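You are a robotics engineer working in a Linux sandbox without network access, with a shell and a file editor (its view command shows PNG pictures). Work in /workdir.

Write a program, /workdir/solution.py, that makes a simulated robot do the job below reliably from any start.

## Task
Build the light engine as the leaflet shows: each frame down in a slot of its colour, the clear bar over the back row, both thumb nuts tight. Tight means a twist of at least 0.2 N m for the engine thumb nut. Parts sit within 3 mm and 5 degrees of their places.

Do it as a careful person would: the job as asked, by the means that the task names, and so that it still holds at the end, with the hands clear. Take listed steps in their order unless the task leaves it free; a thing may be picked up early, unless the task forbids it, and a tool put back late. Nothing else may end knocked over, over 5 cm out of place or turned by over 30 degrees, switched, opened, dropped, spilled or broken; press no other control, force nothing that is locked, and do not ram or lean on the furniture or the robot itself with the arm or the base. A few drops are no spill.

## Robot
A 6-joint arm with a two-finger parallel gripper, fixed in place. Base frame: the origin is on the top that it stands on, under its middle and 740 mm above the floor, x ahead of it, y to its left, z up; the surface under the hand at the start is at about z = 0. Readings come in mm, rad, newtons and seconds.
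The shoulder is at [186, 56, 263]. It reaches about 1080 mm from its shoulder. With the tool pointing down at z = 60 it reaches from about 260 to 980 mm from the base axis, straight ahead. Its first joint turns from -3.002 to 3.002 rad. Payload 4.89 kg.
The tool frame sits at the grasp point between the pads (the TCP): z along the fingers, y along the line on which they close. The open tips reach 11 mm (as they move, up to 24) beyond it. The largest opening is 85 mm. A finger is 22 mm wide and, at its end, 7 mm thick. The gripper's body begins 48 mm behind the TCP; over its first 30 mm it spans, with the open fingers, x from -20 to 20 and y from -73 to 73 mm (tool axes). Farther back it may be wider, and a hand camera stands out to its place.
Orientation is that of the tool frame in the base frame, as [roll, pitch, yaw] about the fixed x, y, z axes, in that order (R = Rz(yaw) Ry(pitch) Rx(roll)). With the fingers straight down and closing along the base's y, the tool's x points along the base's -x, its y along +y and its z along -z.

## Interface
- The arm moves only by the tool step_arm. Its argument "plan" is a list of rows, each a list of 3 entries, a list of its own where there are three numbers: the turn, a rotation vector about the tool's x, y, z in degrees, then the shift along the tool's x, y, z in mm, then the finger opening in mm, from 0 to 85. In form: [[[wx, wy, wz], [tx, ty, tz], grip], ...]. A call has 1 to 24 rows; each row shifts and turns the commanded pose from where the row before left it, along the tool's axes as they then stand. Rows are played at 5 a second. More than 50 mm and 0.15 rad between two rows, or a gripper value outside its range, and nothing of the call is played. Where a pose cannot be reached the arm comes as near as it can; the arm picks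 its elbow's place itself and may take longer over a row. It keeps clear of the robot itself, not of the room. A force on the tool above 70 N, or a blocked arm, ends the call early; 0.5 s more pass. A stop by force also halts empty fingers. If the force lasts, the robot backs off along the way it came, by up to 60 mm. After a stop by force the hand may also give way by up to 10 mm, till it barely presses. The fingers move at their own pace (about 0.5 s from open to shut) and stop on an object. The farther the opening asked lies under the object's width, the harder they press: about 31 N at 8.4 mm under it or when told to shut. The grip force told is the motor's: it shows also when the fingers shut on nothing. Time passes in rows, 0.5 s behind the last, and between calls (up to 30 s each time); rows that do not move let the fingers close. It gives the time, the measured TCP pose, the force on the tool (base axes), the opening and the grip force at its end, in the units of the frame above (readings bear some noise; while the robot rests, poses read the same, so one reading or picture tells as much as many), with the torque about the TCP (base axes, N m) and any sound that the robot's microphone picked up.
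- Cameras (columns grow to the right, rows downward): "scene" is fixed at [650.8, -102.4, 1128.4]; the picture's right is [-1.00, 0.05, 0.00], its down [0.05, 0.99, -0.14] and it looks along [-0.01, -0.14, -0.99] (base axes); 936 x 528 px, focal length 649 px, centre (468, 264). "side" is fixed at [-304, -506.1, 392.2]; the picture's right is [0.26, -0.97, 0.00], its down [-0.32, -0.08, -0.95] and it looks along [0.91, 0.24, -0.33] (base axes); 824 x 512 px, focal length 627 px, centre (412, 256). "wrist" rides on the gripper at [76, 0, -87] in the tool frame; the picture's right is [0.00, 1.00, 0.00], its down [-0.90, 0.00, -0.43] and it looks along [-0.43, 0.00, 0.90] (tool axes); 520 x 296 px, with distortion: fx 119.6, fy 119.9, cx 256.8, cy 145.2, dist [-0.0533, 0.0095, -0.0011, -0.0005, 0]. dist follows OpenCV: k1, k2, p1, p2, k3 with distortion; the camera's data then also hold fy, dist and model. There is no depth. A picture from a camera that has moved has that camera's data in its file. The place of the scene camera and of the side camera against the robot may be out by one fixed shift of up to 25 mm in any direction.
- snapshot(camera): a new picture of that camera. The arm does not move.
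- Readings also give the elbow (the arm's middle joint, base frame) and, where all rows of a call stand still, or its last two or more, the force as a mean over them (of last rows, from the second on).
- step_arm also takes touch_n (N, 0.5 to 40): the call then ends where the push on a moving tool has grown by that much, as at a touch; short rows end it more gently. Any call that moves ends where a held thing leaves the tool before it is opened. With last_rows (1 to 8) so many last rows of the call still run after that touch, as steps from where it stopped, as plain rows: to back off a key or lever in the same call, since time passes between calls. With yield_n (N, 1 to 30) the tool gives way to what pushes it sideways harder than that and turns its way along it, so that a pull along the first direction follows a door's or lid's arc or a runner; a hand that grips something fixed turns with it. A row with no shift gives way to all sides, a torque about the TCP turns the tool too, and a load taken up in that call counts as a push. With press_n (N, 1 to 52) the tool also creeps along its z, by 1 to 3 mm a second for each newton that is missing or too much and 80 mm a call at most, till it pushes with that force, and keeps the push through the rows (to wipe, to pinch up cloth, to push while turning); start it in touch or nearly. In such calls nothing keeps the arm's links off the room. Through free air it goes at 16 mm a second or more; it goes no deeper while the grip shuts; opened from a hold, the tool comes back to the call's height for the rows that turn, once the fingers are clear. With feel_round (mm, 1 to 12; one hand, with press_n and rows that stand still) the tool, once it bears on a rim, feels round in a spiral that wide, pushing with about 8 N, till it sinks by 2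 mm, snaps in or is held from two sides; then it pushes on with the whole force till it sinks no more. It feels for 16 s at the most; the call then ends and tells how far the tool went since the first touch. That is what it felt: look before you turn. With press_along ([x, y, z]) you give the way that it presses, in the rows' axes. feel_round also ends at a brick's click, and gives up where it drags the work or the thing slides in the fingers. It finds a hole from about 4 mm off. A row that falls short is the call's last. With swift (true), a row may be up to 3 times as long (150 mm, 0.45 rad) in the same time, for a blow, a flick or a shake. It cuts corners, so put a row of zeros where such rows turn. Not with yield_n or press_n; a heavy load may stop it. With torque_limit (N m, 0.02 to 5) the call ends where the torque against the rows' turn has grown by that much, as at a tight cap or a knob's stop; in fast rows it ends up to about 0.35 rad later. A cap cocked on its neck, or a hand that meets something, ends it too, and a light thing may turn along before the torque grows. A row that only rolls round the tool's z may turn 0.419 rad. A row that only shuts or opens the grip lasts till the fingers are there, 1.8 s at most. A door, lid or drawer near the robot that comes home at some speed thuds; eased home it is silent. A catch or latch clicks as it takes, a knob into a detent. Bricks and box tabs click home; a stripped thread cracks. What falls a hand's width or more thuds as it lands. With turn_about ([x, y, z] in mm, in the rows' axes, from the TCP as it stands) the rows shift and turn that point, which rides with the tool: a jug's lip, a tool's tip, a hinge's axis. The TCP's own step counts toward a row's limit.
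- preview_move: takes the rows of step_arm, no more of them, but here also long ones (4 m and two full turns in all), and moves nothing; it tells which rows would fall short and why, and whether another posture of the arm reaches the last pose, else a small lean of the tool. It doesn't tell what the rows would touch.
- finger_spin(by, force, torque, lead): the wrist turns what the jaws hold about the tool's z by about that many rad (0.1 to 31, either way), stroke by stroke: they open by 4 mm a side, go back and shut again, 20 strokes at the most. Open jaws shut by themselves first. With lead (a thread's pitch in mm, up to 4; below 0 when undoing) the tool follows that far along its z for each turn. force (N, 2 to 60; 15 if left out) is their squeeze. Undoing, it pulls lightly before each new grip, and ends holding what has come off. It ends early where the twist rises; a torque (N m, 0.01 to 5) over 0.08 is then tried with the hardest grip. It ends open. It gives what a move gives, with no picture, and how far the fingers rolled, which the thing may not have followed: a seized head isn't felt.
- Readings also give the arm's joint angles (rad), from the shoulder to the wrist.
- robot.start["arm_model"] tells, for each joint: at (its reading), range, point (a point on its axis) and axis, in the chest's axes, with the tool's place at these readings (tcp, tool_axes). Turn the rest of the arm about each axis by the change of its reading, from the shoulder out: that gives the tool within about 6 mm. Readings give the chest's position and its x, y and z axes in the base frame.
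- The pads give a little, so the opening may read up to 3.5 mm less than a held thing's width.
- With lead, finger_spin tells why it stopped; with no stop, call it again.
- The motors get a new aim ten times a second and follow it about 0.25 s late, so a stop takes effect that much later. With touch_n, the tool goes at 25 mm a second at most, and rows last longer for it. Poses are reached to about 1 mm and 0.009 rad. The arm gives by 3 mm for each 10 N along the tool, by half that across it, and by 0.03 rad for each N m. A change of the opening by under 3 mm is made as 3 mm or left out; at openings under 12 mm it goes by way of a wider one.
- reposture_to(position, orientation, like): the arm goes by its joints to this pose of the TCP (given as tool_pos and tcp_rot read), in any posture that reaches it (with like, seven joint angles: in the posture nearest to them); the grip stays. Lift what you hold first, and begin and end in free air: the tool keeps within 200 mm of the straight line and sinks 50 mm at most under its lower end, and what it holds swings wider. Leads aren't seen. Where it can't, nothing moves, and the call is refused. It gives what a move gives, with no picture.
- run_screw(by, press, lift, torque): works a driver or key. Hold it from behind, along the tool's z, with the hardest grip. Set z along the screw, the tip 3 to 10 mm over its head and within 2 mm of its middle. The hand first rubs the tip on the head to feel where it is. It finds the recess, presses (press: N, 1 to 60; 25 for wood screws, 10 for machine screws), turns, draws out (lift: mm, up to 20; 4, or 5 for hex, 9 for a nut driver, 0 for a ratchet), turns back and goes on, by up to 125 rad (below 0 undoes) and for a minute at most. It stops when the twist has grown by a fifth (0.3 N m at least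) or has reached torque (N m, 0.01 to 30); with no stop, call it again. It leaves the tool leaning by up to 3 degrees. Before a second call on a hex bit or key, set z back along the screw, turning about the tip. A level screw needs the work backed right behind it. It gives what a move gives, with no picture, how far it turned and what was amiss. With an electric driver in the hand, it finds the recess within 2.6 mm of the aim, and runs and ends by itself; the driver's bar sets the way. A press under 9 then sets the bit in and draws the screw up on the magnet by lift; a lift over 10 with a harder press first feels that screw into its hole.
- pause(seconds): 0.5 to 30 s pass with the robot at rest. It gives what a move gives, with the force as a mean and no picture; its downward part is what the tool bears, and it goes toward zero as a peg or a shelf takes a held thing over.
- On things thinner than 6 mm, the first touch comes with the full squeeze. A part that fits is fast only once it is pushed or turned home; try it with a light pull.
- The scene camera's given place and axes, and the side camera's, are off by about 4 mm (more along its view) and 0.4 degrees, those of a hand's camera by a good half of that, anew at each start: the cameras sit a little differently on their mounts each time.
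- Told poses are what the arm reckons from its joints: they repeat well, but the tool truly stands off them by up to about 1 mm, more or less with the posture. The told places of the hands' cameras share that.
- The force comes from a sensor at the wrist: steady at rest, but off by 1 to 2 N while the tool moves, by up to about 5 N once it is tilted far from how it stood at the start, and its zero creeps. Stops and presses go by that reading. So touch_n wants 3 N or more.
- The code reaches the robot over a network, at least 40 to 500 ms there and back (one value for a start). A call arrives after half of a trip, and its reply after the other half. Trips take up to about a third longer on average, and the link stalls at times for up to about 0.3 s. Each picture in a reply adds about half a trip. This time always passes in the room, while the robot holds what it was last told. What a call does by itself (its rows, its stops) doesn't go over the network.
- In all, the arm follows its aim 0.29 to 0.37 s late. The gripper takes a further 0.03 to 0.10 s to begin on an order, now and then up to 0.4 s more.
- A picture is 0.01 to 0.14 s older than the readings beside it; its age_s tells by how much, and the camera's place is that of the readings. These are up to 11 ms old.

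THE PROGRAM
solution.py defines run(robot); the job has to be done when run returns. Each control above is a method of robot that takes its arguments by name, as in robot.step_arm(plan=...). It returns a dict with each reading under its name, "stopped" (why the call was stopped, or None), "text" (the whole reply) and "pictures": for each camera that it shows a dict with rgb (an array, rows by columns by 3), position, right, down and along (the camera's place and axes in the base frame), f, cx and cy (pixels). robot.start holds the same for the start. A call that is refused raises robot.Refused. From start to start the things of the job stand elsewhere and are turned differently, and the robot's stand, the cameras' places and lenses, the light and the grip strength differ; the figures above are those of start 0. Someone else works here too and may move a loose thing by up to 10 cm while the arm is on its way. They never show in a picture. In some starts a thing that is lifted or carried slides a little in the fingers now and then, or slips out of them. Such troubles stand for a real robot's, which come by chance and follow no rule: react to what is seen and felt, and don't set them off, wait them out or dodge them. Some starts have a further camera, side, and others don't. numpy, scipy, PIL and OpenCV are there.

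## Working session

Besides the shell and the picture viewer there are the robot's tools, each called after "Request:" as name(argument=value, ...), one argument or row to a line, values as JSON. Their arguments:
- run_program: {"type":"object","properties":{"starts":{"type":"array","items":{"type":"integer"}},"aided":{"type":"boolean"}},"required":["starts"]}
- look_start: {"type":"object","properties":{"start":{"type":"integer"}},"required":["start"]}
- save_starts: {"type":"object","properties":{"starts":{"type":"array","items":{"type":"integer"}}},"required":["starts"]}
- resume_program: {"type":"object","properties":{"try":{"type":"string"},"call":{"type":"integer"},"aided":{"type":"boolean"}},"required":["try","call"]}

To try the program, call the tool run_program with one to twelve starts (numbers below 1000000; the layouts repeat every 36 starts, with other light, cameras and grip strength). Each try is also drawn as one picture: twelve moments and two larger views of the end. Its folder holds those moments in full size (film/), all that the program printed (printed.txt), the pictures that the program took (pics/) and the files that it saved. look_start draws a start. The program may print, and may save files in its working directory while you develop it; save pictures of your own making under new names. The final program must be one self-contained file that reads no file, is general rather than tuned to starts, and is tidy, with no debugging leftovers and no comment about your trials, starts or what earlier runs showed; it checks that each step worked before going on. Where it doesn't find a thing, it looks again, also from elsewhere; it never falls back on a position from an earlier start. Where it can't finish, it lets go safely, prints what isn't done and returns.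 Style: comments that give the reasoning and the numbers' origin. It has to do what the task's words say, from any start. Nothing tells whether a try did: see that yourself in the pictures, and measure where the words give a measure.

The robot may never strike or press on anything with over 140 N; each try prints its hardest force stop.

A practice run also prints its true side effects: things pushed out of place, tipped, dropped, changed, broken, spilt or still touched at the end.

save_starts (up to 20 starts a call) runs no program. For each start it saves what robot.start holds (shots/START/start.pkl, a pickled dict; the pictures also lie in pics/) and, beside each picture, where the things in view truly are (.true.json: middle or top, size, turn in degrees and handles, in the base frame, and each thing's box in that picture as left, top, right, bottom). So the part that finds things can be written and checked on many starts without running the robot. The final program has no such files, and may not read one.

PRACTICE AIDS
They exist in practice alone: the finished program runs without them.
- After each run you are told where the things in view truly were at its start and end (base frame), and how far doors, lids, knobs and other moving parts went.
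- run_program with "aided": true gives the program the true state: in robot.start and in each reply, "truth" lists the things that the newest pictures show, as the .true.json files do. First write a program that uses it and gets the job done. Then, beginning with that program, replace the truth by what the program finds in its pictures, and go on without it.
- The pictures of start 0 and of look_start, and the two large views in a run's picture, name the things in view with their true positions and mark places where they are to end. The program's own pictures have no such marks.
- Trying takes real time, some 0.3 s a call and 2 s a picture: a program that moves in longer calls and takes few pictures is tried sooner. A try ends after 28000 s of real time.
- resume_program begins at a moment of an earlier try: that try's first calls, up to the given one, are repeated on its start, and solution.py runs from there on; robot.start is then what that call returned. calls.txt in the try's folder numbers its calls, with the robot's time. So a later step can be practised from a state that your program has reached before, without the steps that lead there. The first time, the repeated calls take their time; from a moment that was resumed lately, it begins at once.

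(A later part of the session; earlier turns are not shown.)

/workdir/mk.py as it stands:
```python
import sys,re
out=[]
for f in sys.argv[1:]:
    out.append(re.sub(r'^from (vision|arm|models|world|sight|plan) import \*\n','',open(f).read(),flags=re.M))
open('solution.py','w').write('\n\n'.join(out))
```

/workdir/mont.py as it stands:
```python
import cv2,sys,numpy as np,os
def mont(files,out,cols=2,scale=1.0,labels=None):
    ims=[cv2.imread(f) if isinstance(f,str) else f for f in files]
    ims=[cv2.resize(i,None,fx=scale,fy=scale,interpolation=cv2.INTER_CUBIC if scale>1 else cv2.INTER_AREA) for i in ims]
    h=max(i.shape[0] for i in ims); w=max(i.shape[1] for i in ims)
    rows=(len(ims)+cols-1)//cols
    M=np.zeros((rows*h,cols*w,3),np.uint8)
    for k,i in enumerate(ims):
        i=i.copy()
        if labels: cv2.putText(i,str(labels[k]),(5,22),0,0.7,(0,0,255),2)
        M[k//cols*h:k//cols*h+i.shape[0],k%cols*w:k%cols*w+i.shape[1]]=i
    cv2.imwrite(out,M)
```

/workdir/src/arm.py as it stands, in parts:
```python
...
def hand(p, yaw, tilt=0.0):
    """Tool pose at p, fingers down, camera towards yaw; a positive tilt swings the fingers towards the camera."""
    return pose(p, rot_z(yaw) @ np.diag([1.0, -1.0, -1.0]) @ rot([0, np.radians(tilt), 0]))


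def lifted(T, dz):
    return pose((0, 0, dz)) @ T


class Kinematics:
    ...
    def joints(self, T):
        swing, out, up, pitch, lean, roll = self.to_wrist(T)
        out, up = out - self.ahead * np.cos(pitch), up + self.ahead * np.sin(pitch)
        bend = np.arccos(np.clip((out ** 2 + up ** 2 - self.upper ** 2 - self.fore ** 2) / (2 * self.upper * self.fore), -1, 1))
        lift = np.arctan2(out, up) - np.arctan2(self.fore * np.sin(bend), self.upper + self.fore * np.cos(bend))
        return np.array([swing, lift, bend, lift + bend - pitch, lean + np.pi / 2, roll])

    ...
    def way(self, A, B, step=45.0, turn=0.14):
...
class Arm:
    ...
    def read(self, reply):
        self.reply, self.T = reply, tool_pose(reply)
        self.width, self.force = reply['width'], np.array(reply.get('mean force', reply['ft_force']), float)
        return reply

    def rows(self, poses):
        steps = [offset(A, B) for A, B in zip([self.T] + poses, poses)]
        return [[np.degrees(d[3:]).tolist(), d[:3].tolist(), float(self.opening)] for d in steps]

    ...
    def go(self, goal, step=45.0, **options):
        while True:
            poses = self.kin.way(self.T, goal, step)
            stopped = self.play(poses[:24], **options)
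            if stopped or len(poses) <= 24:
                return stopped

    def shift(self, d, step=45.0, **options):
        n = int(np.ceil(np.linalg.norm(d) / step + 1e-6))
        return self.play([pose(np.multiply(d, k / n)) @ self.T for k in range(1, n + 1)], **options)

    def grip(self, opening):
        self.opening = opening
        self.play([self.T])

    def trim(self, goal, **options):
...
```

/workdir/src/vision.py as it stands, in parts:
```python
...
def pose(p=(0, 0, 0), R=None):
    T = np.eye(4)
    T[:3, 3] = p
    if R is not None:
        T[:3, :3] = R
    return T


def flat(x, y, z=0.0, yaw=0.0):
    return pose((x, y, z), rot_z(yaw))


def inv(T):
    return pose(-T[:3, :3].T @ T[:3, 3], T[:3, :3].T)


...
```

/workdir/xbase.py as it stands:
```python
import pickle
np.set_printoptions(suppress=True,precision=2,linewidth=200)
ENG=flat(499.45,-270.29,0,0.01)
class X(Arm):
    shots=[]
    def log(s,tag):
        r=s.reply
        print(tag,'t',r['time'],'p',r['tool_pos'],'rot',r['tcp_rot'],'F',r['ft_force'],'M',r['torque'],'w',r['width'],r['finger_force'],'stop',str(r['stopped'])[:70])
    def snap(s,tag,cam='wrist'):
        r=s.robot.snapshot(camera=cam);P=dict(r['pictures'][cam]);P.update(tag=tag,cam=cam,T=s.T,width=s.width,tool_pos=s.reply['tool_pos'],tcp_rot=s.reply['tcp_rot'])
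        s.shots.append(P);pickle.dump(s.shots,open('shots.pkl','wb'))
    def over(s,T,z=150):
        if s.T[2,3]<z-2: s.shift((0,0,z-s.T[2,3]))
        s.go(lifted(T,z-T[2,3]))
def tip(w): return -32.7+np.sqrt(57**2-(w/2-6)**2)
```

```bash
cd /workdir; cut -c1-210 runs/010_start12/printed.txt | head -38; python3 - <<'E'
from model2 import *
S=pickle.load(open('runs/010_start12/shots.pkl','rb'))
print([(i,s['tag']) for i,s in enumerate(S)])
mont([S[i]['rgb'][40:240,130:390,::-1] for i in (3,5,7,8,9,10,11,13,14)],'v/a.png',3,2.5)
E
```

```text
at t 12.9 p [747.9, -401.7, 56.6] rot [-3.136, -0.004, -1.543] F [0.5, 0.7, 0.5] M [-0.12, 0.06, 0.01] w 46.1 0.0 stop None
gripped t 15.1 p [748.0, -401.8, 57.0] rot [-3.14, -0.003, -1.543] F [0.5, 0.3, 0.1] M [-0.07, 0.04, 0.01] w 36.0 35.8 stop None
lifted t 17.9 p [748.0, -401.6, 76.8] rot [-3.14, -0.003, -1.543] F [0.1, 0.5, -0.4] M [-0.08, 0.02, -0.02] w 36.0 35.6 stop None
(0, 0, 0) err [-0.46 -0.23] [-0.02  0.   -0.2 ] | [-0.4 -0.2  0. ] [-0.1  0.1  0.9] 
(2, 0, 0) err [ 2.14 -0.03] [-0.09  0.   -0.2 ] | [ 0.5  0.6 -0.1] [3.8 0.5 0.9] 
(-2, 0, 0) err [-2.56  0.27] [ 0.09 -0.   -0.2 ] | [ -2.8   0.3 -20.8] [0.6 0.5 1. ] | [ -2.9   0.3 -20.8] [0.6 0.7 0.9] 
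(3, 0, 0) err [3.44 0.57] [ 0.09 -0.   -0.2 ] | [ 1.8  0.5 -7.8] [4.8 0.1 0.5] | [ 1.7  0.5 -7.6] [4.9 0.2 0.7] 
(0, 2, 0) err [-0.26  2.27] [-0.02  0.29  0.27] | [  0.1   2.1 -19.5] [-0.4  0.1  0.4] | [  0.9   1.6 -19.1] [-0.4  0.2  0.6] | [  0.8   1.6 -19.1] [ 0.4 -0.4  0.7] 
(0, -2, 0) err [-0.36 -1.73] [ 0.03 -0.17  0.1 ] | [ -0.3  -1.7 -20.5] [0.5 1.  0.9] | [ -0.3  -1.8 -20.5] [0.3 1.3 0.9] 
(0, 3, 0) err [-0.16  3.57] [ 0.03 -0.17  0.22] | [ -0.2   3.6 -21.1] [0.3 0.6 0.9] | [ -0.3   3.6 -21.1] [0.2 0.7 0.9] 
(2, 2, 0) err [1.74 2.27] [-0.03  0.29  0.22] | [  1.6   1.2 -17.8] [ 0.6 -1.9  0.8] | [  1.9   1.  -16.4] [ 0.4 -3.1 -1.1] | [ 1.7  0.8 -7.9] [ 0.9 -1.9  1.5] | [ 1.6  0.9 -7.5] [ 0.7 -2.1  1.9] | [ 1.7  0.8 -
(0, 0, 4) err [-0.16 -0.53] [0.03 0.   4.17] | [  0.   -0.7 -20.8] [-0.1  1.1  0.9] | [ -0.1  -0.7 -20.8] [0.1 0.9 0.8] 
(0, 0, 0) err [-0.06 -0.13] [0.02 0.11 0.22] | [  1.2   0.4 -18. ] [-0.3  0.4  0.3] | [  1.4   0.3 -18.1] [-2.1  0.3  2. ] 
released t 114.2 p [637.4, -194.0, 80.8] rot [3.136, 0.003, -3.14] F [0.2, 0.7, 0.6] M [-0.11, 0.02, 0.0] w 44.8 0.1 stop None
at t 127.2 p [760.8, -472.1, 51.8] rot [3.138, 0.003, -2.829] F [0.5, 0.5, 0.7] M [-0.09, 0.07, 0.02] w 23.9 0.0 stop None
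gripped t 128.7 p [760.9, -472.1, 52.0] rot [3.14, 0.003, -2.829] F [0.4, 0.4, 1.2] M [-0.08, 0.04, 0.01] w 12.0 36.0 stop None
lifted t 131.5 p [760.8, -471.8, 72.1] rot [3.14, 0.003, -2.829] F [0.8, 0.3, -0.2] M [-0.05, 0.11, -0.01] w 12.0 36.1 stop None
(0, 0, 0) err [-0.05 -0.03] [ 0.21 -0.   -0.02] | [-0.  -0.2  3.9] [0.2 0.4 0.9] 
(2, 0, 0) err [ 1.85 -0.03] [ 0.21 -0.   -0.02] | [ 1.8 -0.5  3.4] [0.4 0.6 0.6] 
(-2, 0, 0) err [-2.15 -0.03] [-0.32  0.11 -0.02] | [-2.5  0.4  3.6] [0.3 0.6 0.5] 
(0, 2, 0) err [0.45 1.57] [0.21 0.   0.04] | [0.2 1.8 3.7] [0.2 0.7 1. ] 
(0, -2, 0) err [-0.25 -1.73] [-0.32  0.   -0.01] | [-0.4 -2.2  2.8] [0.2 0.7 1. ] 
(0, 0, 0) err [-0.15 -0.13] [ 0.21 -0.   -0.02] | [-0.3 -0.3  3.5] [0.2 0.3 0.7] 
released t 192.6 p [612.7, -270.5, 60.7] rot [-3.138, 0.0, -3.141] F [0.3, 0.6, 0.5] M [-0.09, 0.02, 0.0] w 20.0 0.0 stop None
at t 204.8 p [899.8, -253.6, 38.9] rot [-3.139, 0.002, -3.133] F [-0.1, 0.6, 0.5] M [-0.09, -0.04, 0.01] w 54.0 0.0 stop None
gripped t 207.0 p [899.8, -253.6, 38.9] rot [-3.139, 0.002, -3.133] F [-0.3, 0.5, 0.7] M [-0.07, -0.03, 0.0] w 40.0 35.8 stop None
lifted t 209.7 p [899.8, -253.6, 59.0] rot [-3.139, 0.002, -3.133] F [0.5, 0.6, -2.1] M [-0.09, 0.07, -0.02] w 40.0 35.9 stop None
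(0, 0, 0) err [0.2  0.04] [0.43 0.4  0.28] | [0.1 0.1 3.3] [0.6 1.  0.8] 
(2, 0, 0) err [ 2.4  -0.56] [ 0.21 -0.29 -0.17] | [ 2.  -0.2  3.5] [0.7 0.7 0.6] 
(-2, 0, 0) err [-2.2  -0.36] [-0.21  0.11 -0.06] | [-2.6  0.1  3.2] [-0.1  0.2  0.7] 
(0, 2, 0) err [-0.    2.24] [-0.21  0.06 -0.06] | [0.3 2.5 3.5] [0.4 0.3 1. ] 
(0, -2, 0) err [ 0.4  -1.66] [ 0.26  0.11 -0.17] | [ 1.1 -2.2  3.6] [0.7 0.6 1.2] 
(0, 0, 0) err [-0.2   0.34] [ 0.02 -0.23 -0.12] | [-0.5  0.5  3.2] [0.4 0.3 1. ] 
released t 268.5 p [448.0, -332.7, 47.7] rot [3.142, 0.003, 1.573] F [0.6, 0.3, 1.1] M [-0.05, 0.08, 0.01] w 48.0 0.0 stop None
at t 281.8 p [496.8, -501.7, 30.5] rot [3.14, 0.001, 3.067] F [0.1, 0.3, 0.9] M [-0.04, 0.01, 0.01] w 26.0 0.0 stop None
gripped t 283.4 p [496.8, -501.6, 30.4] rot [3.14, 0.002, 3.074] F [0.4, 0.5, 1.1] M [-0.04, 0.04, 0.0] w 14.0 36.1 stop None
lifted t 286.0 p [496.4, -501.5, 50.1] rot [3.14, 0.002, 3.075] F [0.7, 0.7, -0.5] M [-0.1, 0.09, -0.03] w 14.0 35.3 stop None
(0, 0, 0) err [0.04 0.39] [-0.21  0.   -0.01] | [-0.3  0.3 -0.3] [0.1 0.6 3.1] 
[(0, 'prepick'), (1, 'gripped'), (2, 'hover (0, 0, 0)'), (3, 'hover (0, 0, 0)'), (4, 'prepick'), (5, 'gripped'), (6, 'hover (0, 0, 0)'), (7, 'hover (0, 0, 0)'), (8, 'after'), (9, 'prepick'), (10, 'gripped'), (11, 'hover (0, 0, 0)'), (12, 'hover (0, 0, 0)'), (13, 'after'), (14, 'prepick'), (15, 'gripped'), (16, 'hover (0, 0, 0)'), (17, 'hover (0, 0, 0)'), (18, 'after'), (19, 'prepick'), (20, 'gripped'), (21, 'nuthover'), (22, 'nuton'), (23, 'spun'), (24, 'spun')]
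```

View /workdir/v/a.png

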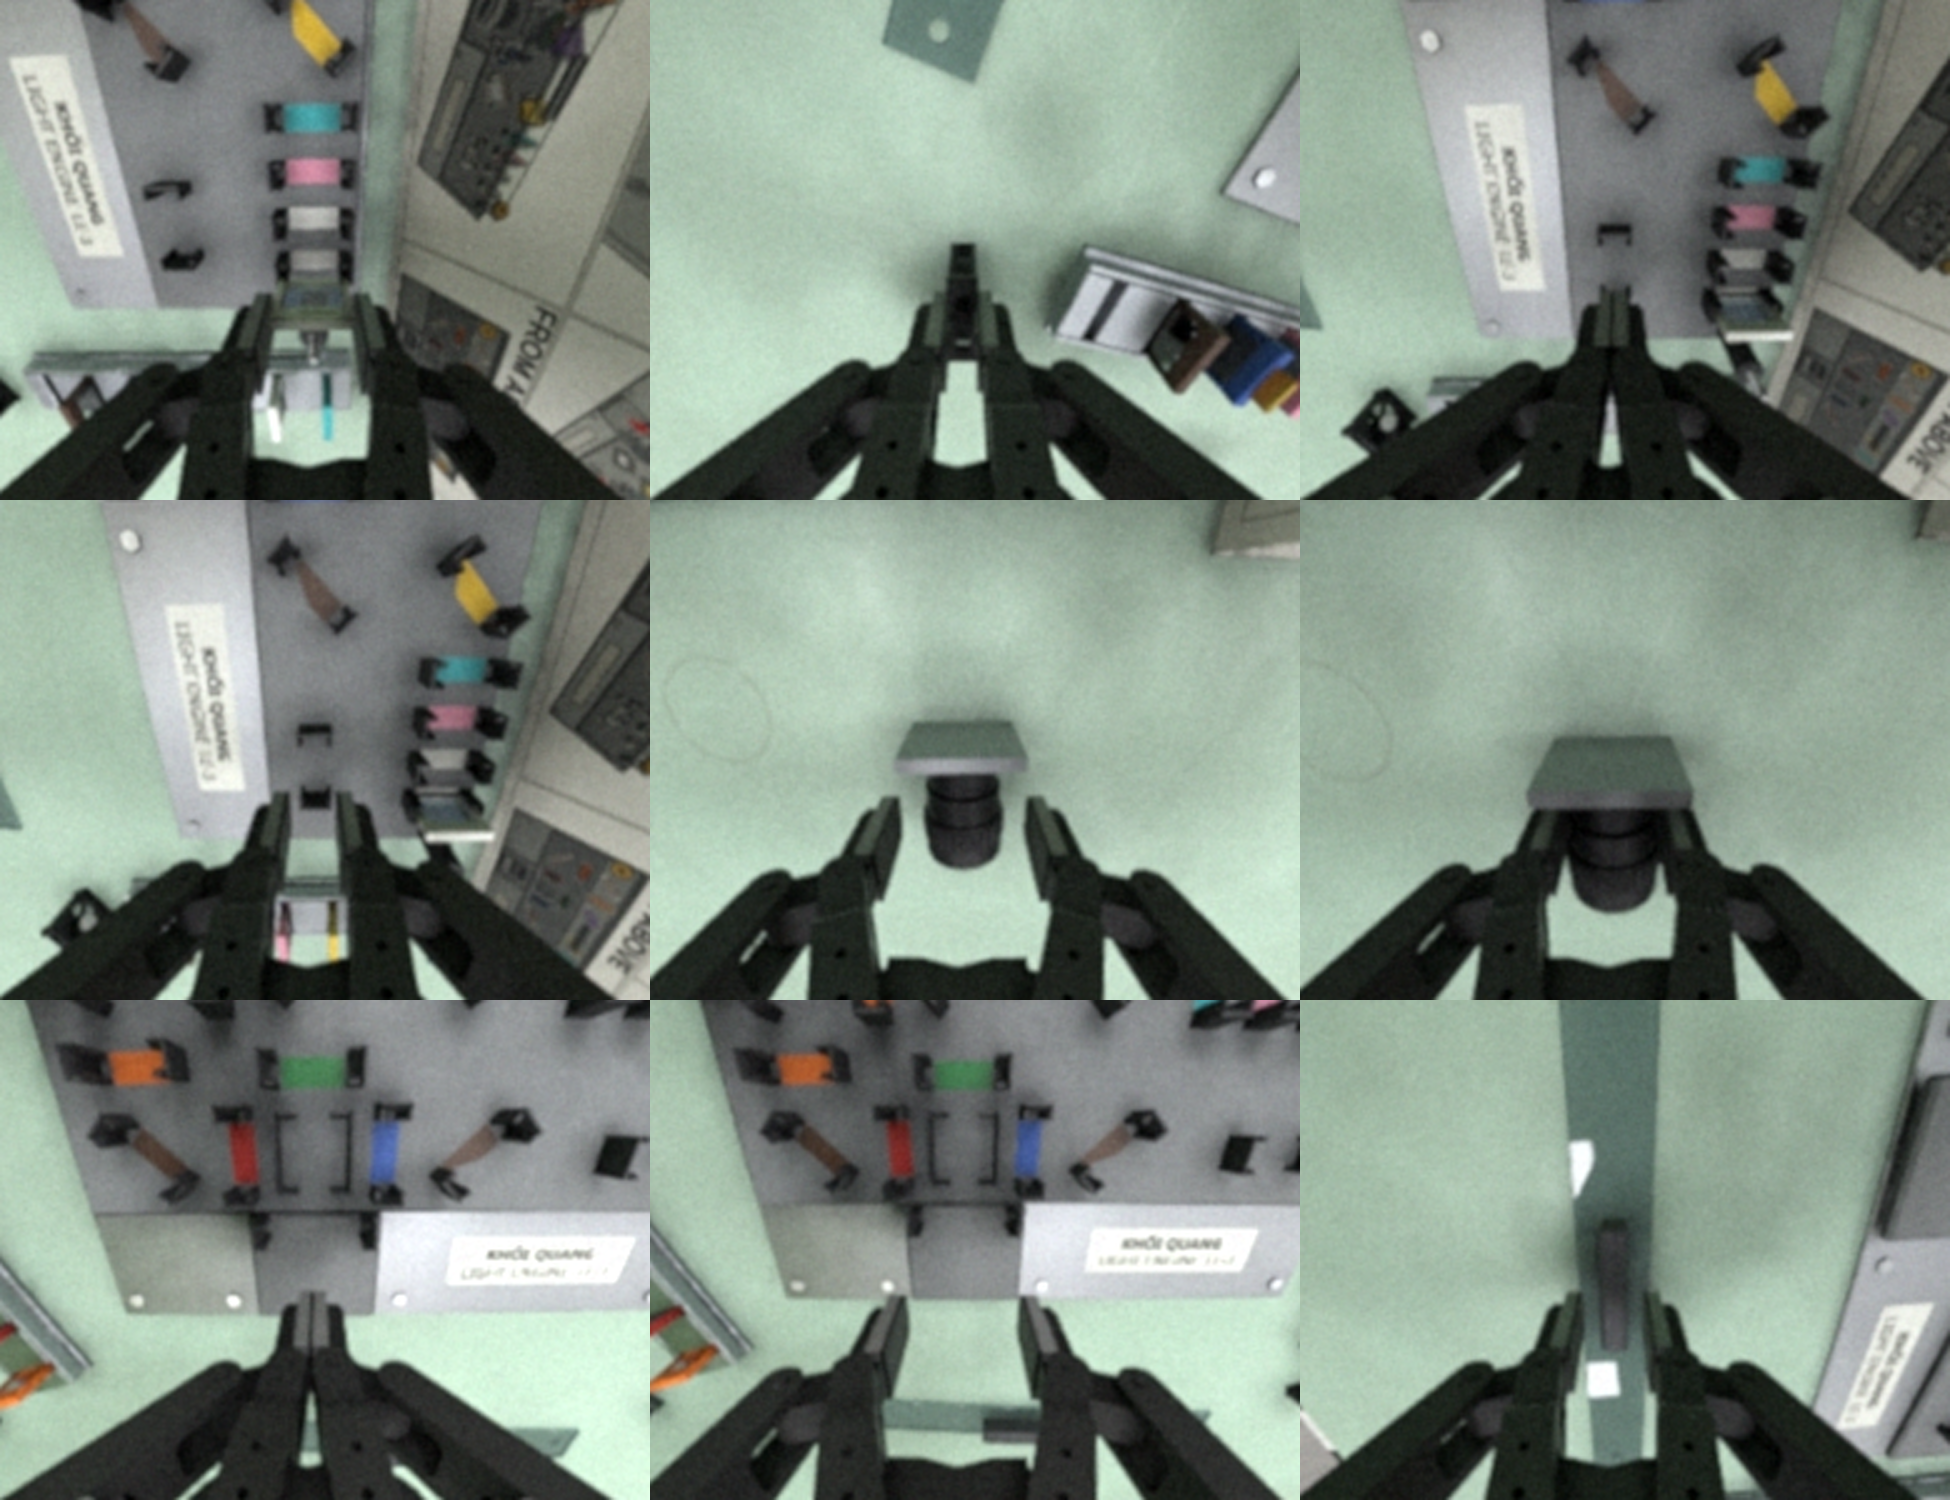

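```bash
cd /workdir; sed -n '60,82p;100,122p' runs/010_start12/calls.txt | cut -c1-220; ls runs/010_start12/film
```

```text
60 111.1 s step_arm
61 112.6 s step_arm
62 114.2 s step_arm
63 115.9 s step_arm
64 117.4 s step_arm
65 118.7 s step_arm
66 121.4 s step_arm
67 122.9 s step_arm
68 124.2 s step_arm
69 124.7 s snapshot
70 127.2 s step_arm
71 128.7 s step_arm
72 129.2 s snapshot
73 131.5 s step_arm
74 132.9 s step_arm
75 138.9 s step_arm
76 140.2 s step_arm
77 145.9 s step_arm
78 147.4 s step_arm
79 147.9 s snapshot
80 152.6 s step_arm
81 153.8 s step_arm
82 158.4 s step_arm
100 198.1 s step_arm
101 200.5 s step_arm
102 202.0 s step_arm
103 202.4 s snapshot
104 204.8 s step_arm
105 207.0 s step_arm
106 207.4 s snapshot
107 209.7 s step_arm
108 211.2 s step_arm
109 214.9 s step_arm
110 216.4 s step_arm
111 216.8 s snapshot
112 221.9 s step_arm
113 223.2 s step_arm
114 228.1 s step_arm
115 230.4 s step_arm
116 231.8 s step_arm
117 236.7 s step_arm
118 239.0 s step_arm
119 240.3 s step_arm
120 245.2 s step_arm
121 247.5 s step_arm
122 248.8 s step_arm
00_0s.png
01_23s.png
02_46s.png
03_69s.png
04_95s.png
05_119s.png
06_147s.png
07_191s.png
08_240s.png
09_304s.png
10_360s.png
11_435s.png
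```

View /workdir/runs/010_start12/film.png

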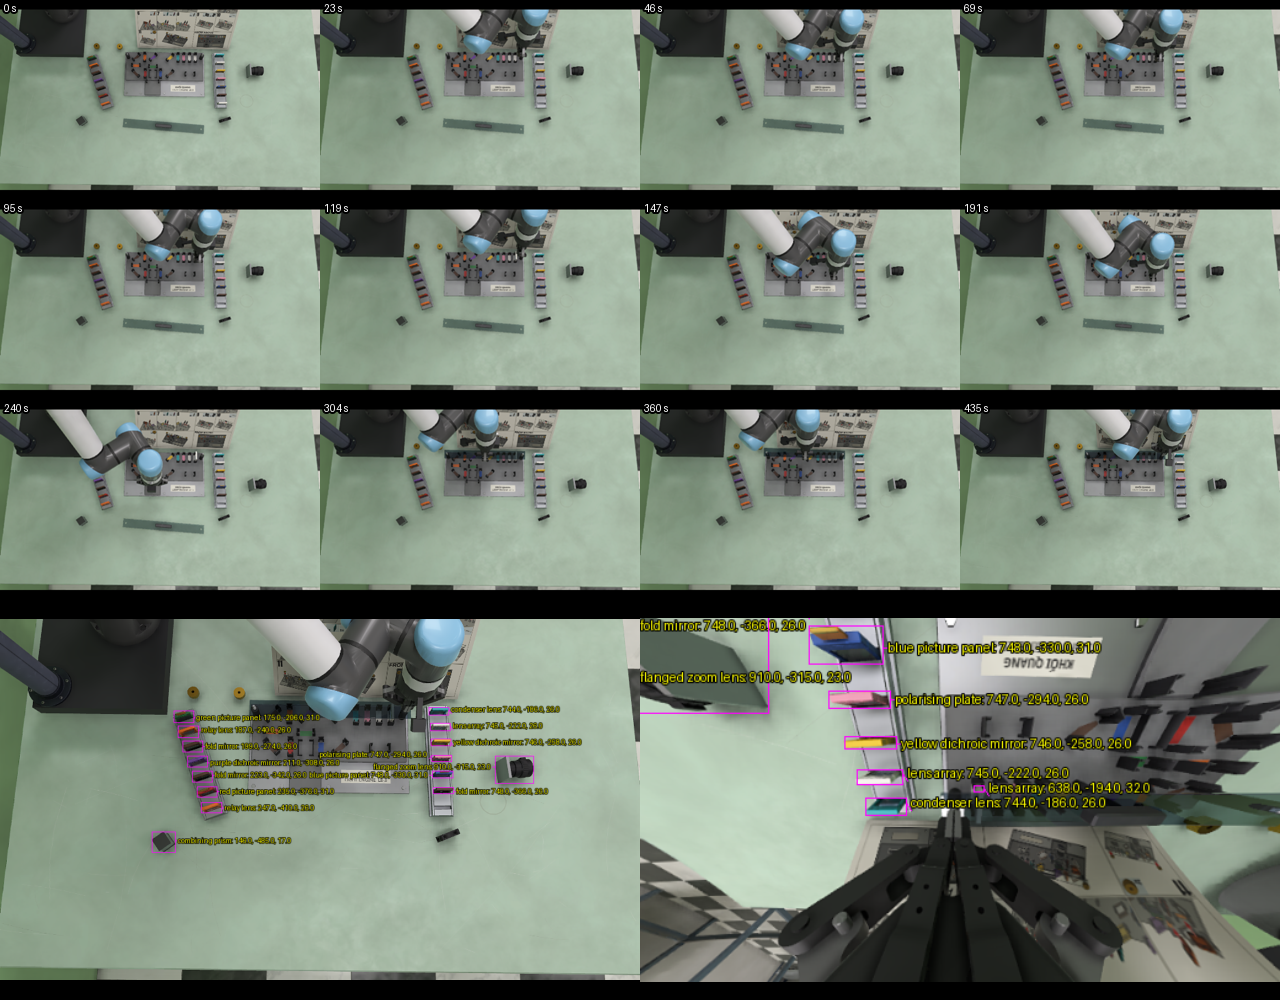

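```bash
cd /workdir; cat > x4.py <<'E'
def run(robot):
    a=X(robot); a.opening=0; a.log('start')
    a.shift((0,0,80)); print(a.reply['text']); a.snap('a')
    T=ENG@hand((113,0,52-12+tip(12)),180); a.over(T,140); print(a.reply['text']); a.snap('b')
    a.grip(42)
    a.go(hand((400,-300,150),-90))
    for p in ((295,-144),(260,-100),(280,-180),(190,-143),(190,-260),(60,-300),(330,0)):
      for tilt in (0,-15,-30):
        yaw=np.degrees(np.arctan2(p[1],p[0]-60))+180
        T=hand((*p,33),yaw,-tilt)
        poses=a.kin.way(a.T,lifted(T,120),150,0.5)+[T]
        print(p,tilt,np.degrees(a.kin.joints(T)).round(),robot.preview_move(plan=a.rows(poses))['text'][:200])
E
python3 mk.py src/vision.py src/arm.py xbase.py x4.py
```

```text
(no output)
```

Request:
resume_program(
  try="010_start12",
  call=73,
)

```text
start 12: the program ran to its end; ended at 151 s after 27 calls; force stops 0; side effects: none; picture: runs/011_start12/film.png
truly, at the start (base frame, mm): relay lens middle [247.0, -410.0, 26.0], turned 20.0 degrees; red picture panel middle [235.0, -376.0, 31.0], turned 20.0 degrees; fold mirror middle [223.0, -342.0, 26.0], turned 20.0 degrees; purple dichroic mirror middle [211.0, -308.0, 26.0], turned 20.0 degrees; fold mirror middle [199.0, -274.0, 26.0], turned 20.0 degrees; relay lens middle [187.0, -240.0, 26.0], turned 20.0 degrees; green picture panel middle [175.0, -206.0, 31.0], turned 20.0 degrees; lens array middle [749.0, -402.0, 26.0], turned 1.0 degrees; fold mirror middle [748.0, -366.0, 26.0], turned 1.0 degrees; blue picture panel middle [748.0, -330.0, 31.0], turned 1.0 degrees; polarising plate middle [747.0, -294.0, 26.0], turned 1.0 degrees; yellow dichroic mirror middle [746.0, -258.0, 26.0], turned 1.0 degrees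; lens array middle [745.0, -222.0, 26.0], turned 1.0 degrees; condenser lens middle [744.0, -186.0, 26.0], turned 1.0 degrees; combining prism middle [146.0, -485.0, 17.0], turned 37.0 degrees; flanged zoom lens middle [902.0, -254.0, 24.0], turned 91.0 degrees
truly, at the end (base frame, mm): relay lens middle [247.0, -410.0, 26.0], turned 20.0 degrees; red picture panel middle [235.0, -376.0, 31.0], turned 20.0 degrees; fold mirror middle [223.0, -342.0, 26.0], turned 20.0 degrees; purple dichroic mirror middle [211.0, -308.0, 26.0], turned 20.0 degrees; fold mirror middle [199.0, -274.0, 26.0], turned 20.0 degrees; relay lens middle [187.0, -240.0, 26.0], turned 20.0 degrees; green picture panel middle [175.0, -206.0, 31.0], turned 20.0 degrees; lens array middle [638.0, -194.0, 32.0], turned -90.0 degrees; fold mirror middle [748.0, -366.0, 26.0], turned 1.0 degrees; blue picture panel middle [748.0, -330.0, 31.0], turned 1.0 degrees; polarising plate middle [747.0, -294.0, 26.0], turned 1.0 degrees; yellow dichroic mirror middle [746.0, -258.0, 26.0], turned 1.0 degrees; lens array middle [745.0, -222.0, 26.0], turned 1.0 degrees; condenser lens middle [744.0, -186.0, 26.0], turned 1.0 degrees; combining prism middle [146.0, -485.0, 17.0], turned 37.0 degrees; flanged zoom lens middle [902.0, -254.0, 24.0], turned 91.0 degrees
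aches the last pose from here; it does with the tool turned by [-0.07, 0.262, 0.0]
(295, -144) -15 [-55.  16. 150. 152.  96. -23.] every row is in reach
(295, -144) -30 [-51.  21. 139. 132. 100. -17.] every row is in reach
(260, -100) 0 [-63.  21. 170. 191.  90. -37.] would fall short: row 6 (row 6: the arm would meet the robot's body; short by 120.0 mm and 0.0 rad; another posture of the arm reaches the last pose)
(260, -100) -15 [-54.  13. 158. 158.  97. -27.] every row is in reach
(260, -100) -30 [-49.  18. 148. 137. 101. -20.] every row is in reach
(280, -180) 0 [-67.  18. 159. 177.  90. -28.] every row is in reach
(280, -180) -15 [-62.  17. 148. 151.  96. -22.] every row is in reach
(280, -180) -30 [-59.  22. 138. 131. 100. -17.] every row is in reach
(190, -143) 0 [-92.  38. 177. 215.  90. -44.] would fall short: row 5, 6 (row 5: the arm would meet the robot's body; short by 32.0 mm and 0.332 rad; no clear posture reaches the last pose from here; it does with the tool turned by [-0.349, 0.384
(190, -143) -15 [-79.  12. 163. 162.  98. -31.] would fall short: row 6 (row 6: the arm would meet the robot's body; short by 66.0 mm and 0.0 rad; no clear posture reaches the last pose from here; it does with the tool turned by [0.017, 0.262, 0.05
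(190, -143) -30 [-73.  16. 152. 140. 102. -22.] every row is in reach
(190, -260) 0 [-91.  18. 158. 177.  90. -27.] every row is in reach
(190, -260) -15 [-86.  17. 147. 151.  96. -22.] every row is in reach
(190, -260) -30 [-82.  22. 137. 130.  99. -17.] every row is in reach
(60, -300) 0 [-117.   19.  157.  175.   90.  -27.] would fall short: row 7, 8 (row 7: the arm would meet the robot's body; short by 32.0 mm and 0.349 rad; no clear posture reaches the last pose from here; it does with the tool turned by [0.0, 0.262, 0
(60, -300) -15 [-112.   18.  146.  150.   95.  -21.] would fall short: row 7, 8 (row 7: the arm would meet the robot's body; short by 31.0 mm and 0.332 rad; no clear posture reaches the last pose from here; it does with the tool turned by [0.0, 0.244, 0
(60, -300) -30 [-109.   23.  135.  129.   99.  -16.] every row is in reach
(330, 0) 0 [-30.  18. 162. 180.  90. -30.] would fall short: row 5 (row 5: the arm would meet the robot's body; short by 53.0 mm and 0.0 rad; no clear posture reaches the last pose from here; it does with the tool turned by [-0.192, 0.192, 0.0
(330, 0) -15 [-24.  16. 151. 153.  96. -23.] every row is in reach
(330, 0) -30 [-20.  21. 140. 132. 100. -18.] every row is in reach
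```

```bash
cd /workdir; cut -c1-250 runs/011_start12/printed.txt | head -34 | grep -v -E 'chest|elbow|joint ang'
```

```text
start t 131.5 p [760.8, -471.9, 72.0] rot [3.14, 0.003, -2.829] F [0.8, 0.3, -0.2] M [-0.05, 0.11, -0.01] w 12.0 35.7 stop None
time: 132.9
tool_pos: [761.0, -472.0, 152.2]
tcp_rot: [3.14, 0.003, -2.829]
ft_force: [0.0, 0.4, 0.1]
torque: [-0.07, -0.01, -0.01]
width: 0.0
finger_force: 29.4
joints allow a turn about the tool's z of: [4.014, -1.92]
stopped in row 2: the held thing left the tool; the commanded pose is now the measured one
time: 136.0
tool_pos: [612.0, -269.8, 139.8]
tcp_rot: [3.141, 0.002, 3.14]
ft_force: [0.6, 0.5, 0.4]
torque: [-0.07, 0.08, 0.0]
width: 0.0
finger_force: 28.5
joints allow a turn about the tool's z of: [3.665, -2.269]
(295, -144) 0 [-61.  18. 161. 179.  90. -29.] would fall short: row 6 (row 6: the arm would meet the robot's body; short by 26.0 mm and 0.0 rad; no clear posture reaches the last pose from here; it does with the tool turned by [-0.07, 0.262, 0.0]
(295, -144) -15 [-55.  16. 150. 152.  96. -23.] every row is in reach
(295, -144) -30 [-51.  21. 139. 132. 100. -17.] every row is in reach
(260, -100) 0 [-63.  21. 170. 191.  90. -37.] would fall short: row 6 (row 6: the arm would meet the robot's body; short by 120.0 mm and 0.0 rad; another posture of the arm reaches the last pose)
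(260, -100) -15 [-54.  13. 158. 158.  97. -27.] every row is in reach
(260, -100) -30 [-49.  18. 148. 137. 101. -20.] every row is in reach
(280, -180) 0 [-67.  18. 159. 177.  90. -28.] every row is in reach
(280, -180) -15 [-62.  17. 148. 151.  96. -22.] every row is in reach
```

```bash
cd /workdir; cat > x4.py <<'E'
def run(robot):
    a=X(robot); a.opening=0; a.log('start')
    for i in range(12):
        a.shift((0,0,6),2); a.log('up')
        if i in (0,4): a.snap('a'); a.snap('s','side')
        if a.width<3: break
E
python3 mk.py src/vision.py src/arm.py xbase.py x4.py
```

```text
(no output)
```

Request:
resume_program(
  try="010_start12",
  call=73,
)

```text
start 12: the program ran to its end; ended at 157 s after 16 calls; force stops 0; side effects: le fan is still touched; picture: runs/012_start12/film.png
truly, at the start (base frame, mm): relay lens middle [247.0, -410.0, 26.0], turned 20.0 degrees; red picture panel middle [235.0, -376.0, 31.0], turned 20.0 degrees; fold mirror middle [223.0, -342.0, 26.0], turned 20.0 degrees; purple dichroic mirror middle [211.0, -308.0, 26.0], turned 20.0 degrees; fold mirror middle [199.0, -274.0, 26.0], turned 20.0 degrees; relay lens middle [187.0, -240.0, 26.0], turned 20.0 degrees; green picture panel middle [175.0, -206.0, 31.0], turned 20.0 degrees; lens array middle [749.0, -402.0, 26.0], turned 1.0 degrees; fold mirror middle [748.0, -366.0, 26.0], turned 1.0 degrees; blue picture panel middle [748.0, -330.0, 31.0], turned 1.0 degrees; polarising plate middle [747.0, -294.0, 26.0], turned 1.0 degrees; yellow dichroic mirror middle [746.0, -258.0, 26.0], turned 1.0 degrees; lens array middle [745.0, -222.0, 26.0], turned 1.0 degrees; condenser lens middle [744.0, -186.0, 26.0], turned 1.0 degrees;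 combining prism middle [146.0, -485.0, 17.0], turned 37.0 degrees; flanged zoom lens middle [902.0, -254.0, 24.0], turned 91.0 degrees
truly, at the end (base frame, mm): relay lens middle [247.0, -410.0, 26.0], turned 20.0 degrees; red picture panel middle [235.0, -376.0, 31.0], turned 20.0 degrees; fold mirror middle [223.0, -342.0, 26.0], turned 20.0 degrees; purple dichroic mirror middle [211.0, -308.0, 26.0], turned 20.0 degrees; fold mirror middle [199.0, -274.0, 26.0], turned 20.0 degrees; relay lens middle [187.0, -240.0, 26.0], turned 20.0 degrees; green picture panel middle [175.0, -206.0, 31.0], turned 20.0 degrees; lens array middle [638.0, -194.0, 32.0], turned -90.0 degrees; fold mirror middle [748.0, -366.0, 26.0], turned 1.0 degrees; blue picture panel middle [748.0, -330.0, 31.0], turned 1.0 degrees; polarising plate middle [747.0, -294.0, 26.0], turned 1.0 degrees; yellow dichroic mirror middle [746.0, -258.0, 26.0], turned 1.0 degrees; lens array middle [745.0, -222.0, 26.0], turned 1.0 degrees; condenser lens middle [744.0, -186.0, 26.0], turned 1.0 degrees; combining prism middle [146.0, -485.0, 17.0], turned 37.0 degrees; flanged zoom lens middle [902.0, -254.0, 24.0], turned 91.0 degrees
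start t 131.5 p [760.8, -471.9, 72.0] rot [3.14, 0.003, -2.829] F [0.8, 0.3, -0.2] M [-0.05, 0.11, -0.01] w 12.0 35.7 stop None
up t 133.4 p [760.9, -471.8, 78.4] rot [3.14, 0.003, -2.829] F [-0.5, 0.2, -0.7] M [-0.03, -0.08, -0.01] w 12.0 36.3 stop None
up t 136.6 p [760.8, -471.7, 84.1] rot [3.14, 0.003, -2.829] F [-0.2, 0.6, -0.7] M [-0.09, -0.04, -0.01] w 12.0 36.1 stop None
up t 138.5 p [760.8, -471.5, 90.4] rot [3.14, 0.003, -2.829] F [0.5, 0.7, 0.4] M [-0.12, 0.06, -0.01] w 12.0 36.5 stop None
up t 140.3 p [761.0, -472.4, 96.5] rot [3.14, 0.003, -2.829] F [0.0, 0.4, -0.4] M [-0.06, 0.0, -0.01] w 12.0 36.4 stop None
up t 142.2 p [760.9, -472.2, 102.4] rot [3.14, 0.003, -2.829] F [0.7, 0.5, -0.5] M [-0.08, 0.09, -0.02] w 12.0 35.7 stop None
up t 145.3 p [761.1, -472.2, 108.3] rot [3.14, 0.003, -2.829] F [0.5, 1.0, -0.4] M [-0.14, 0.07, -0.02] w 12.0 35.9 stop None
up t 147.2 p [761.1, -472.0, 114.5] rot [3.14, 0.003, -2.829] F [0.6, 0.6, -0.7] M [-0.09, 0.09, -0.02] w 12.0 35.6 stop None
up t 149.2 p [760.9, -472.1, 120.2] rot [3.14, 0.003, -2.829] F [0.6, 0.6, -0.2] M [-0.1, 0.07, -0.01] w 12.0 35.8 stop None
up t 151.0 p [760.8, -471.8, 126.7] rot [3.14, 0.003, -2.829] F [0.5, 0.3, -0.8] M [-0.05, 0.06, -0.01] w 12.0 36.1 stop None
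up t 152.9 p [761.0, -471.7, 132.2] rot [3.14, 0.003, -2.829] F [0.2, 0.5, -0.4] M [-0.08, 0.04, -0.02] w 12.0 35.7 stop None
up t 154.8 p [760.8, -471.6, 138.6] rot [3.14, 0.003, -2.829] F [-0.1, 0.6, -0.3] M [-0.09, -0.02, 0.01] w 12.0 35.6 stop None
up t 156.7 p [761.0, -471.6, 144.1] rot [3.14, 0.003, -2.829] F [1.0, 0.6, -0.5] M [-0.1, 0.12, 0.0] w 12.0 35.6 stop None
```

```bash
cd /workdir; cut -c1-250 runs/012_start12/printed.txt
```

```text
start t 131.5 p [760.8, -471.9, 72.0] rot [3.14, 0.003, -2.829] F [0.8, 0.3, -0.2] M [-0.05, 0.11, -0.01] w 12.0 35.7 stop None
up t 133.4 p [760.9, -471.8, 78.4] rot [3.14, 0.003, -2.829] F [-0.5, 0.2, -0.7] M [-0.03, -0.08, -0.01] w 12.0 36.3 stop None
up t 136.6 p [760.8, -471.7, 84.1] rot [3.14, 0.003, -2.829] F [-0.2, 0.6, -0.7] M [-0.09, -0.04, -0.01] w 12.0 36.1 stop None
up t 138.5 p [760.8, -471.5, 90.4] rot [3.14, 0.003, -2.829] F [0.5, 0.7, 0.4] M [-0.12, 0.06, -0.01] w 12.0 36.5 stop None
up t 140.3 p [761.0, -472.4, 96.5] rot [3.14, 0.003, -2.829] F [0.0, 0.4, -0.4] M [-0.06, 0.0, -0.01] w 12.0 36.4 stop None
up t 142.2 p [760.9, -472.2, 102.4] rot [3.14, 0.003, -2.829] F [0.7, 0.5, -0.5] M [-0.08, 0.09, -0.02] w 12.0 35.7 stop None
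up t 145.3 p [761.1, -472.2, 108.3] rot [3.14, 0.003, -2.829] F [0.5, 1.0, -0.4] M [-0.14, 0.07, -0.02] w 12.0 35.9 stop None
up t 147.2 p [761.1, -472.0, 114.5] rot [3.14, 0.003, -2.829] F [0.6, 0.6, -0.7] M [-0.09, 0.09, -0.02] w 12.0 35.6 stop None
up t 149.2 p [760.9, -472.1, 120.2] rot [3.14, 0.003, -2.829] F [0.6, 0.6, -0.2] M [-0.1, 0.07, -0.01] w 12.0 35.8 stop None
up t 151.0 p [760.8, -471.8, 126.7] rot [3.14, 0.003, -2.829] F [0.5, 0.3, -0.8] M [-0.05, 0.06, -0.01] w 12.0 36.1 stop None
up t 152.9 p [761.0, -471.7, 132.2] rot [3.14, 0.003, -2.829] F [0.2, 0.5, -0.4] M [-0.08, 0.04, -0.02] w 12.0 35.7 stop None
up t 154.8 p [760.8, -471.6, 138.6] rot [3.14, 0.003, -2.829] F [-0.1, 0.6, -0.3] M [-0.09, -0.02, 0.01] w 12.0 35.6 stop None
up t 156.7 p [761.0, -471.6, 144.1] rot [3.14, 0.003, -2.829] F [1.0, 0.6, -0.5] M [-0.1, 0.12, 0.0] w 12.0 35.6 stop None
```

```bash
cd /workdir; grep -n -E " (39[5-9]|40[0-3])\.[0-9] s" runs/010_start12/calls.txt
cat > x5.py <<'E'
def pick(a,T,op,hold=0):
    a.grip(op); a.over(T,140); a.go(lifted(T,25)); a.trim(lifted(T,25)); a.snap('prepick'); a.go(T,5,touch_n=5); a.trim(T); a.log('at')
    a.grip(hold); a.log('gripped'); a.snap('gripped'); a.shift((0,0,20),5); a.log('lifted'); a.shift((0,0,80),20); a.log('up')
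def short(r): return {k:v for k,v in r.items() if k not in ('text','joint angles','elbow','chest position','chest axes','pictures')}
def run(robot):
    a=X(robot); a.opening=24
    G=hand((0,0,11),0,15)@pose((0,0,-tip(24)))
    pick(a,flat(295.5,-144.3,0,170)@G,42)
    T=flat(420,-470,0,170)@G; a.over(T,130); a.go(lifted(T,5)); a.shift((0,0,-8),1,touch_n=4); a.log('down'); p=(a.T@inv(G))[:3,3]; a.grip(40); a.shift((0,0,30),10); a.snap('nut')
    pick(a,hand((p[0],p[1],9+tip(24)),-90),42)
    T=ENG@hand((164,76,56.5+9+tip(24)),-90); a.over(T,150)
    H=lifted(T,20); a.go(H); a.trim(H); a.snap('nuthover'); a.log('hover')
    a.shift((0,0,-20),1,touch_n=5); a.log('touch'); a.snap('nuton')
    for i in range(8):
        r=a.read(robot.finger_spin(by=12.5,force=15,lead=1.0,torque=0.3)); print(short(r)); a.snap('spun')
        if r['stopped']: break
    a.snap('spun','side')
E
python3 mk.py src/vision.py src/arm.py xbase.py x5.py
```

```text
191:191 396.1 s step_arm
192:192 398.1 s step_arm
193:193 398.5 s snapshot
194:194 400.3 s step_arm
195:195 401.6 s step_arm
```

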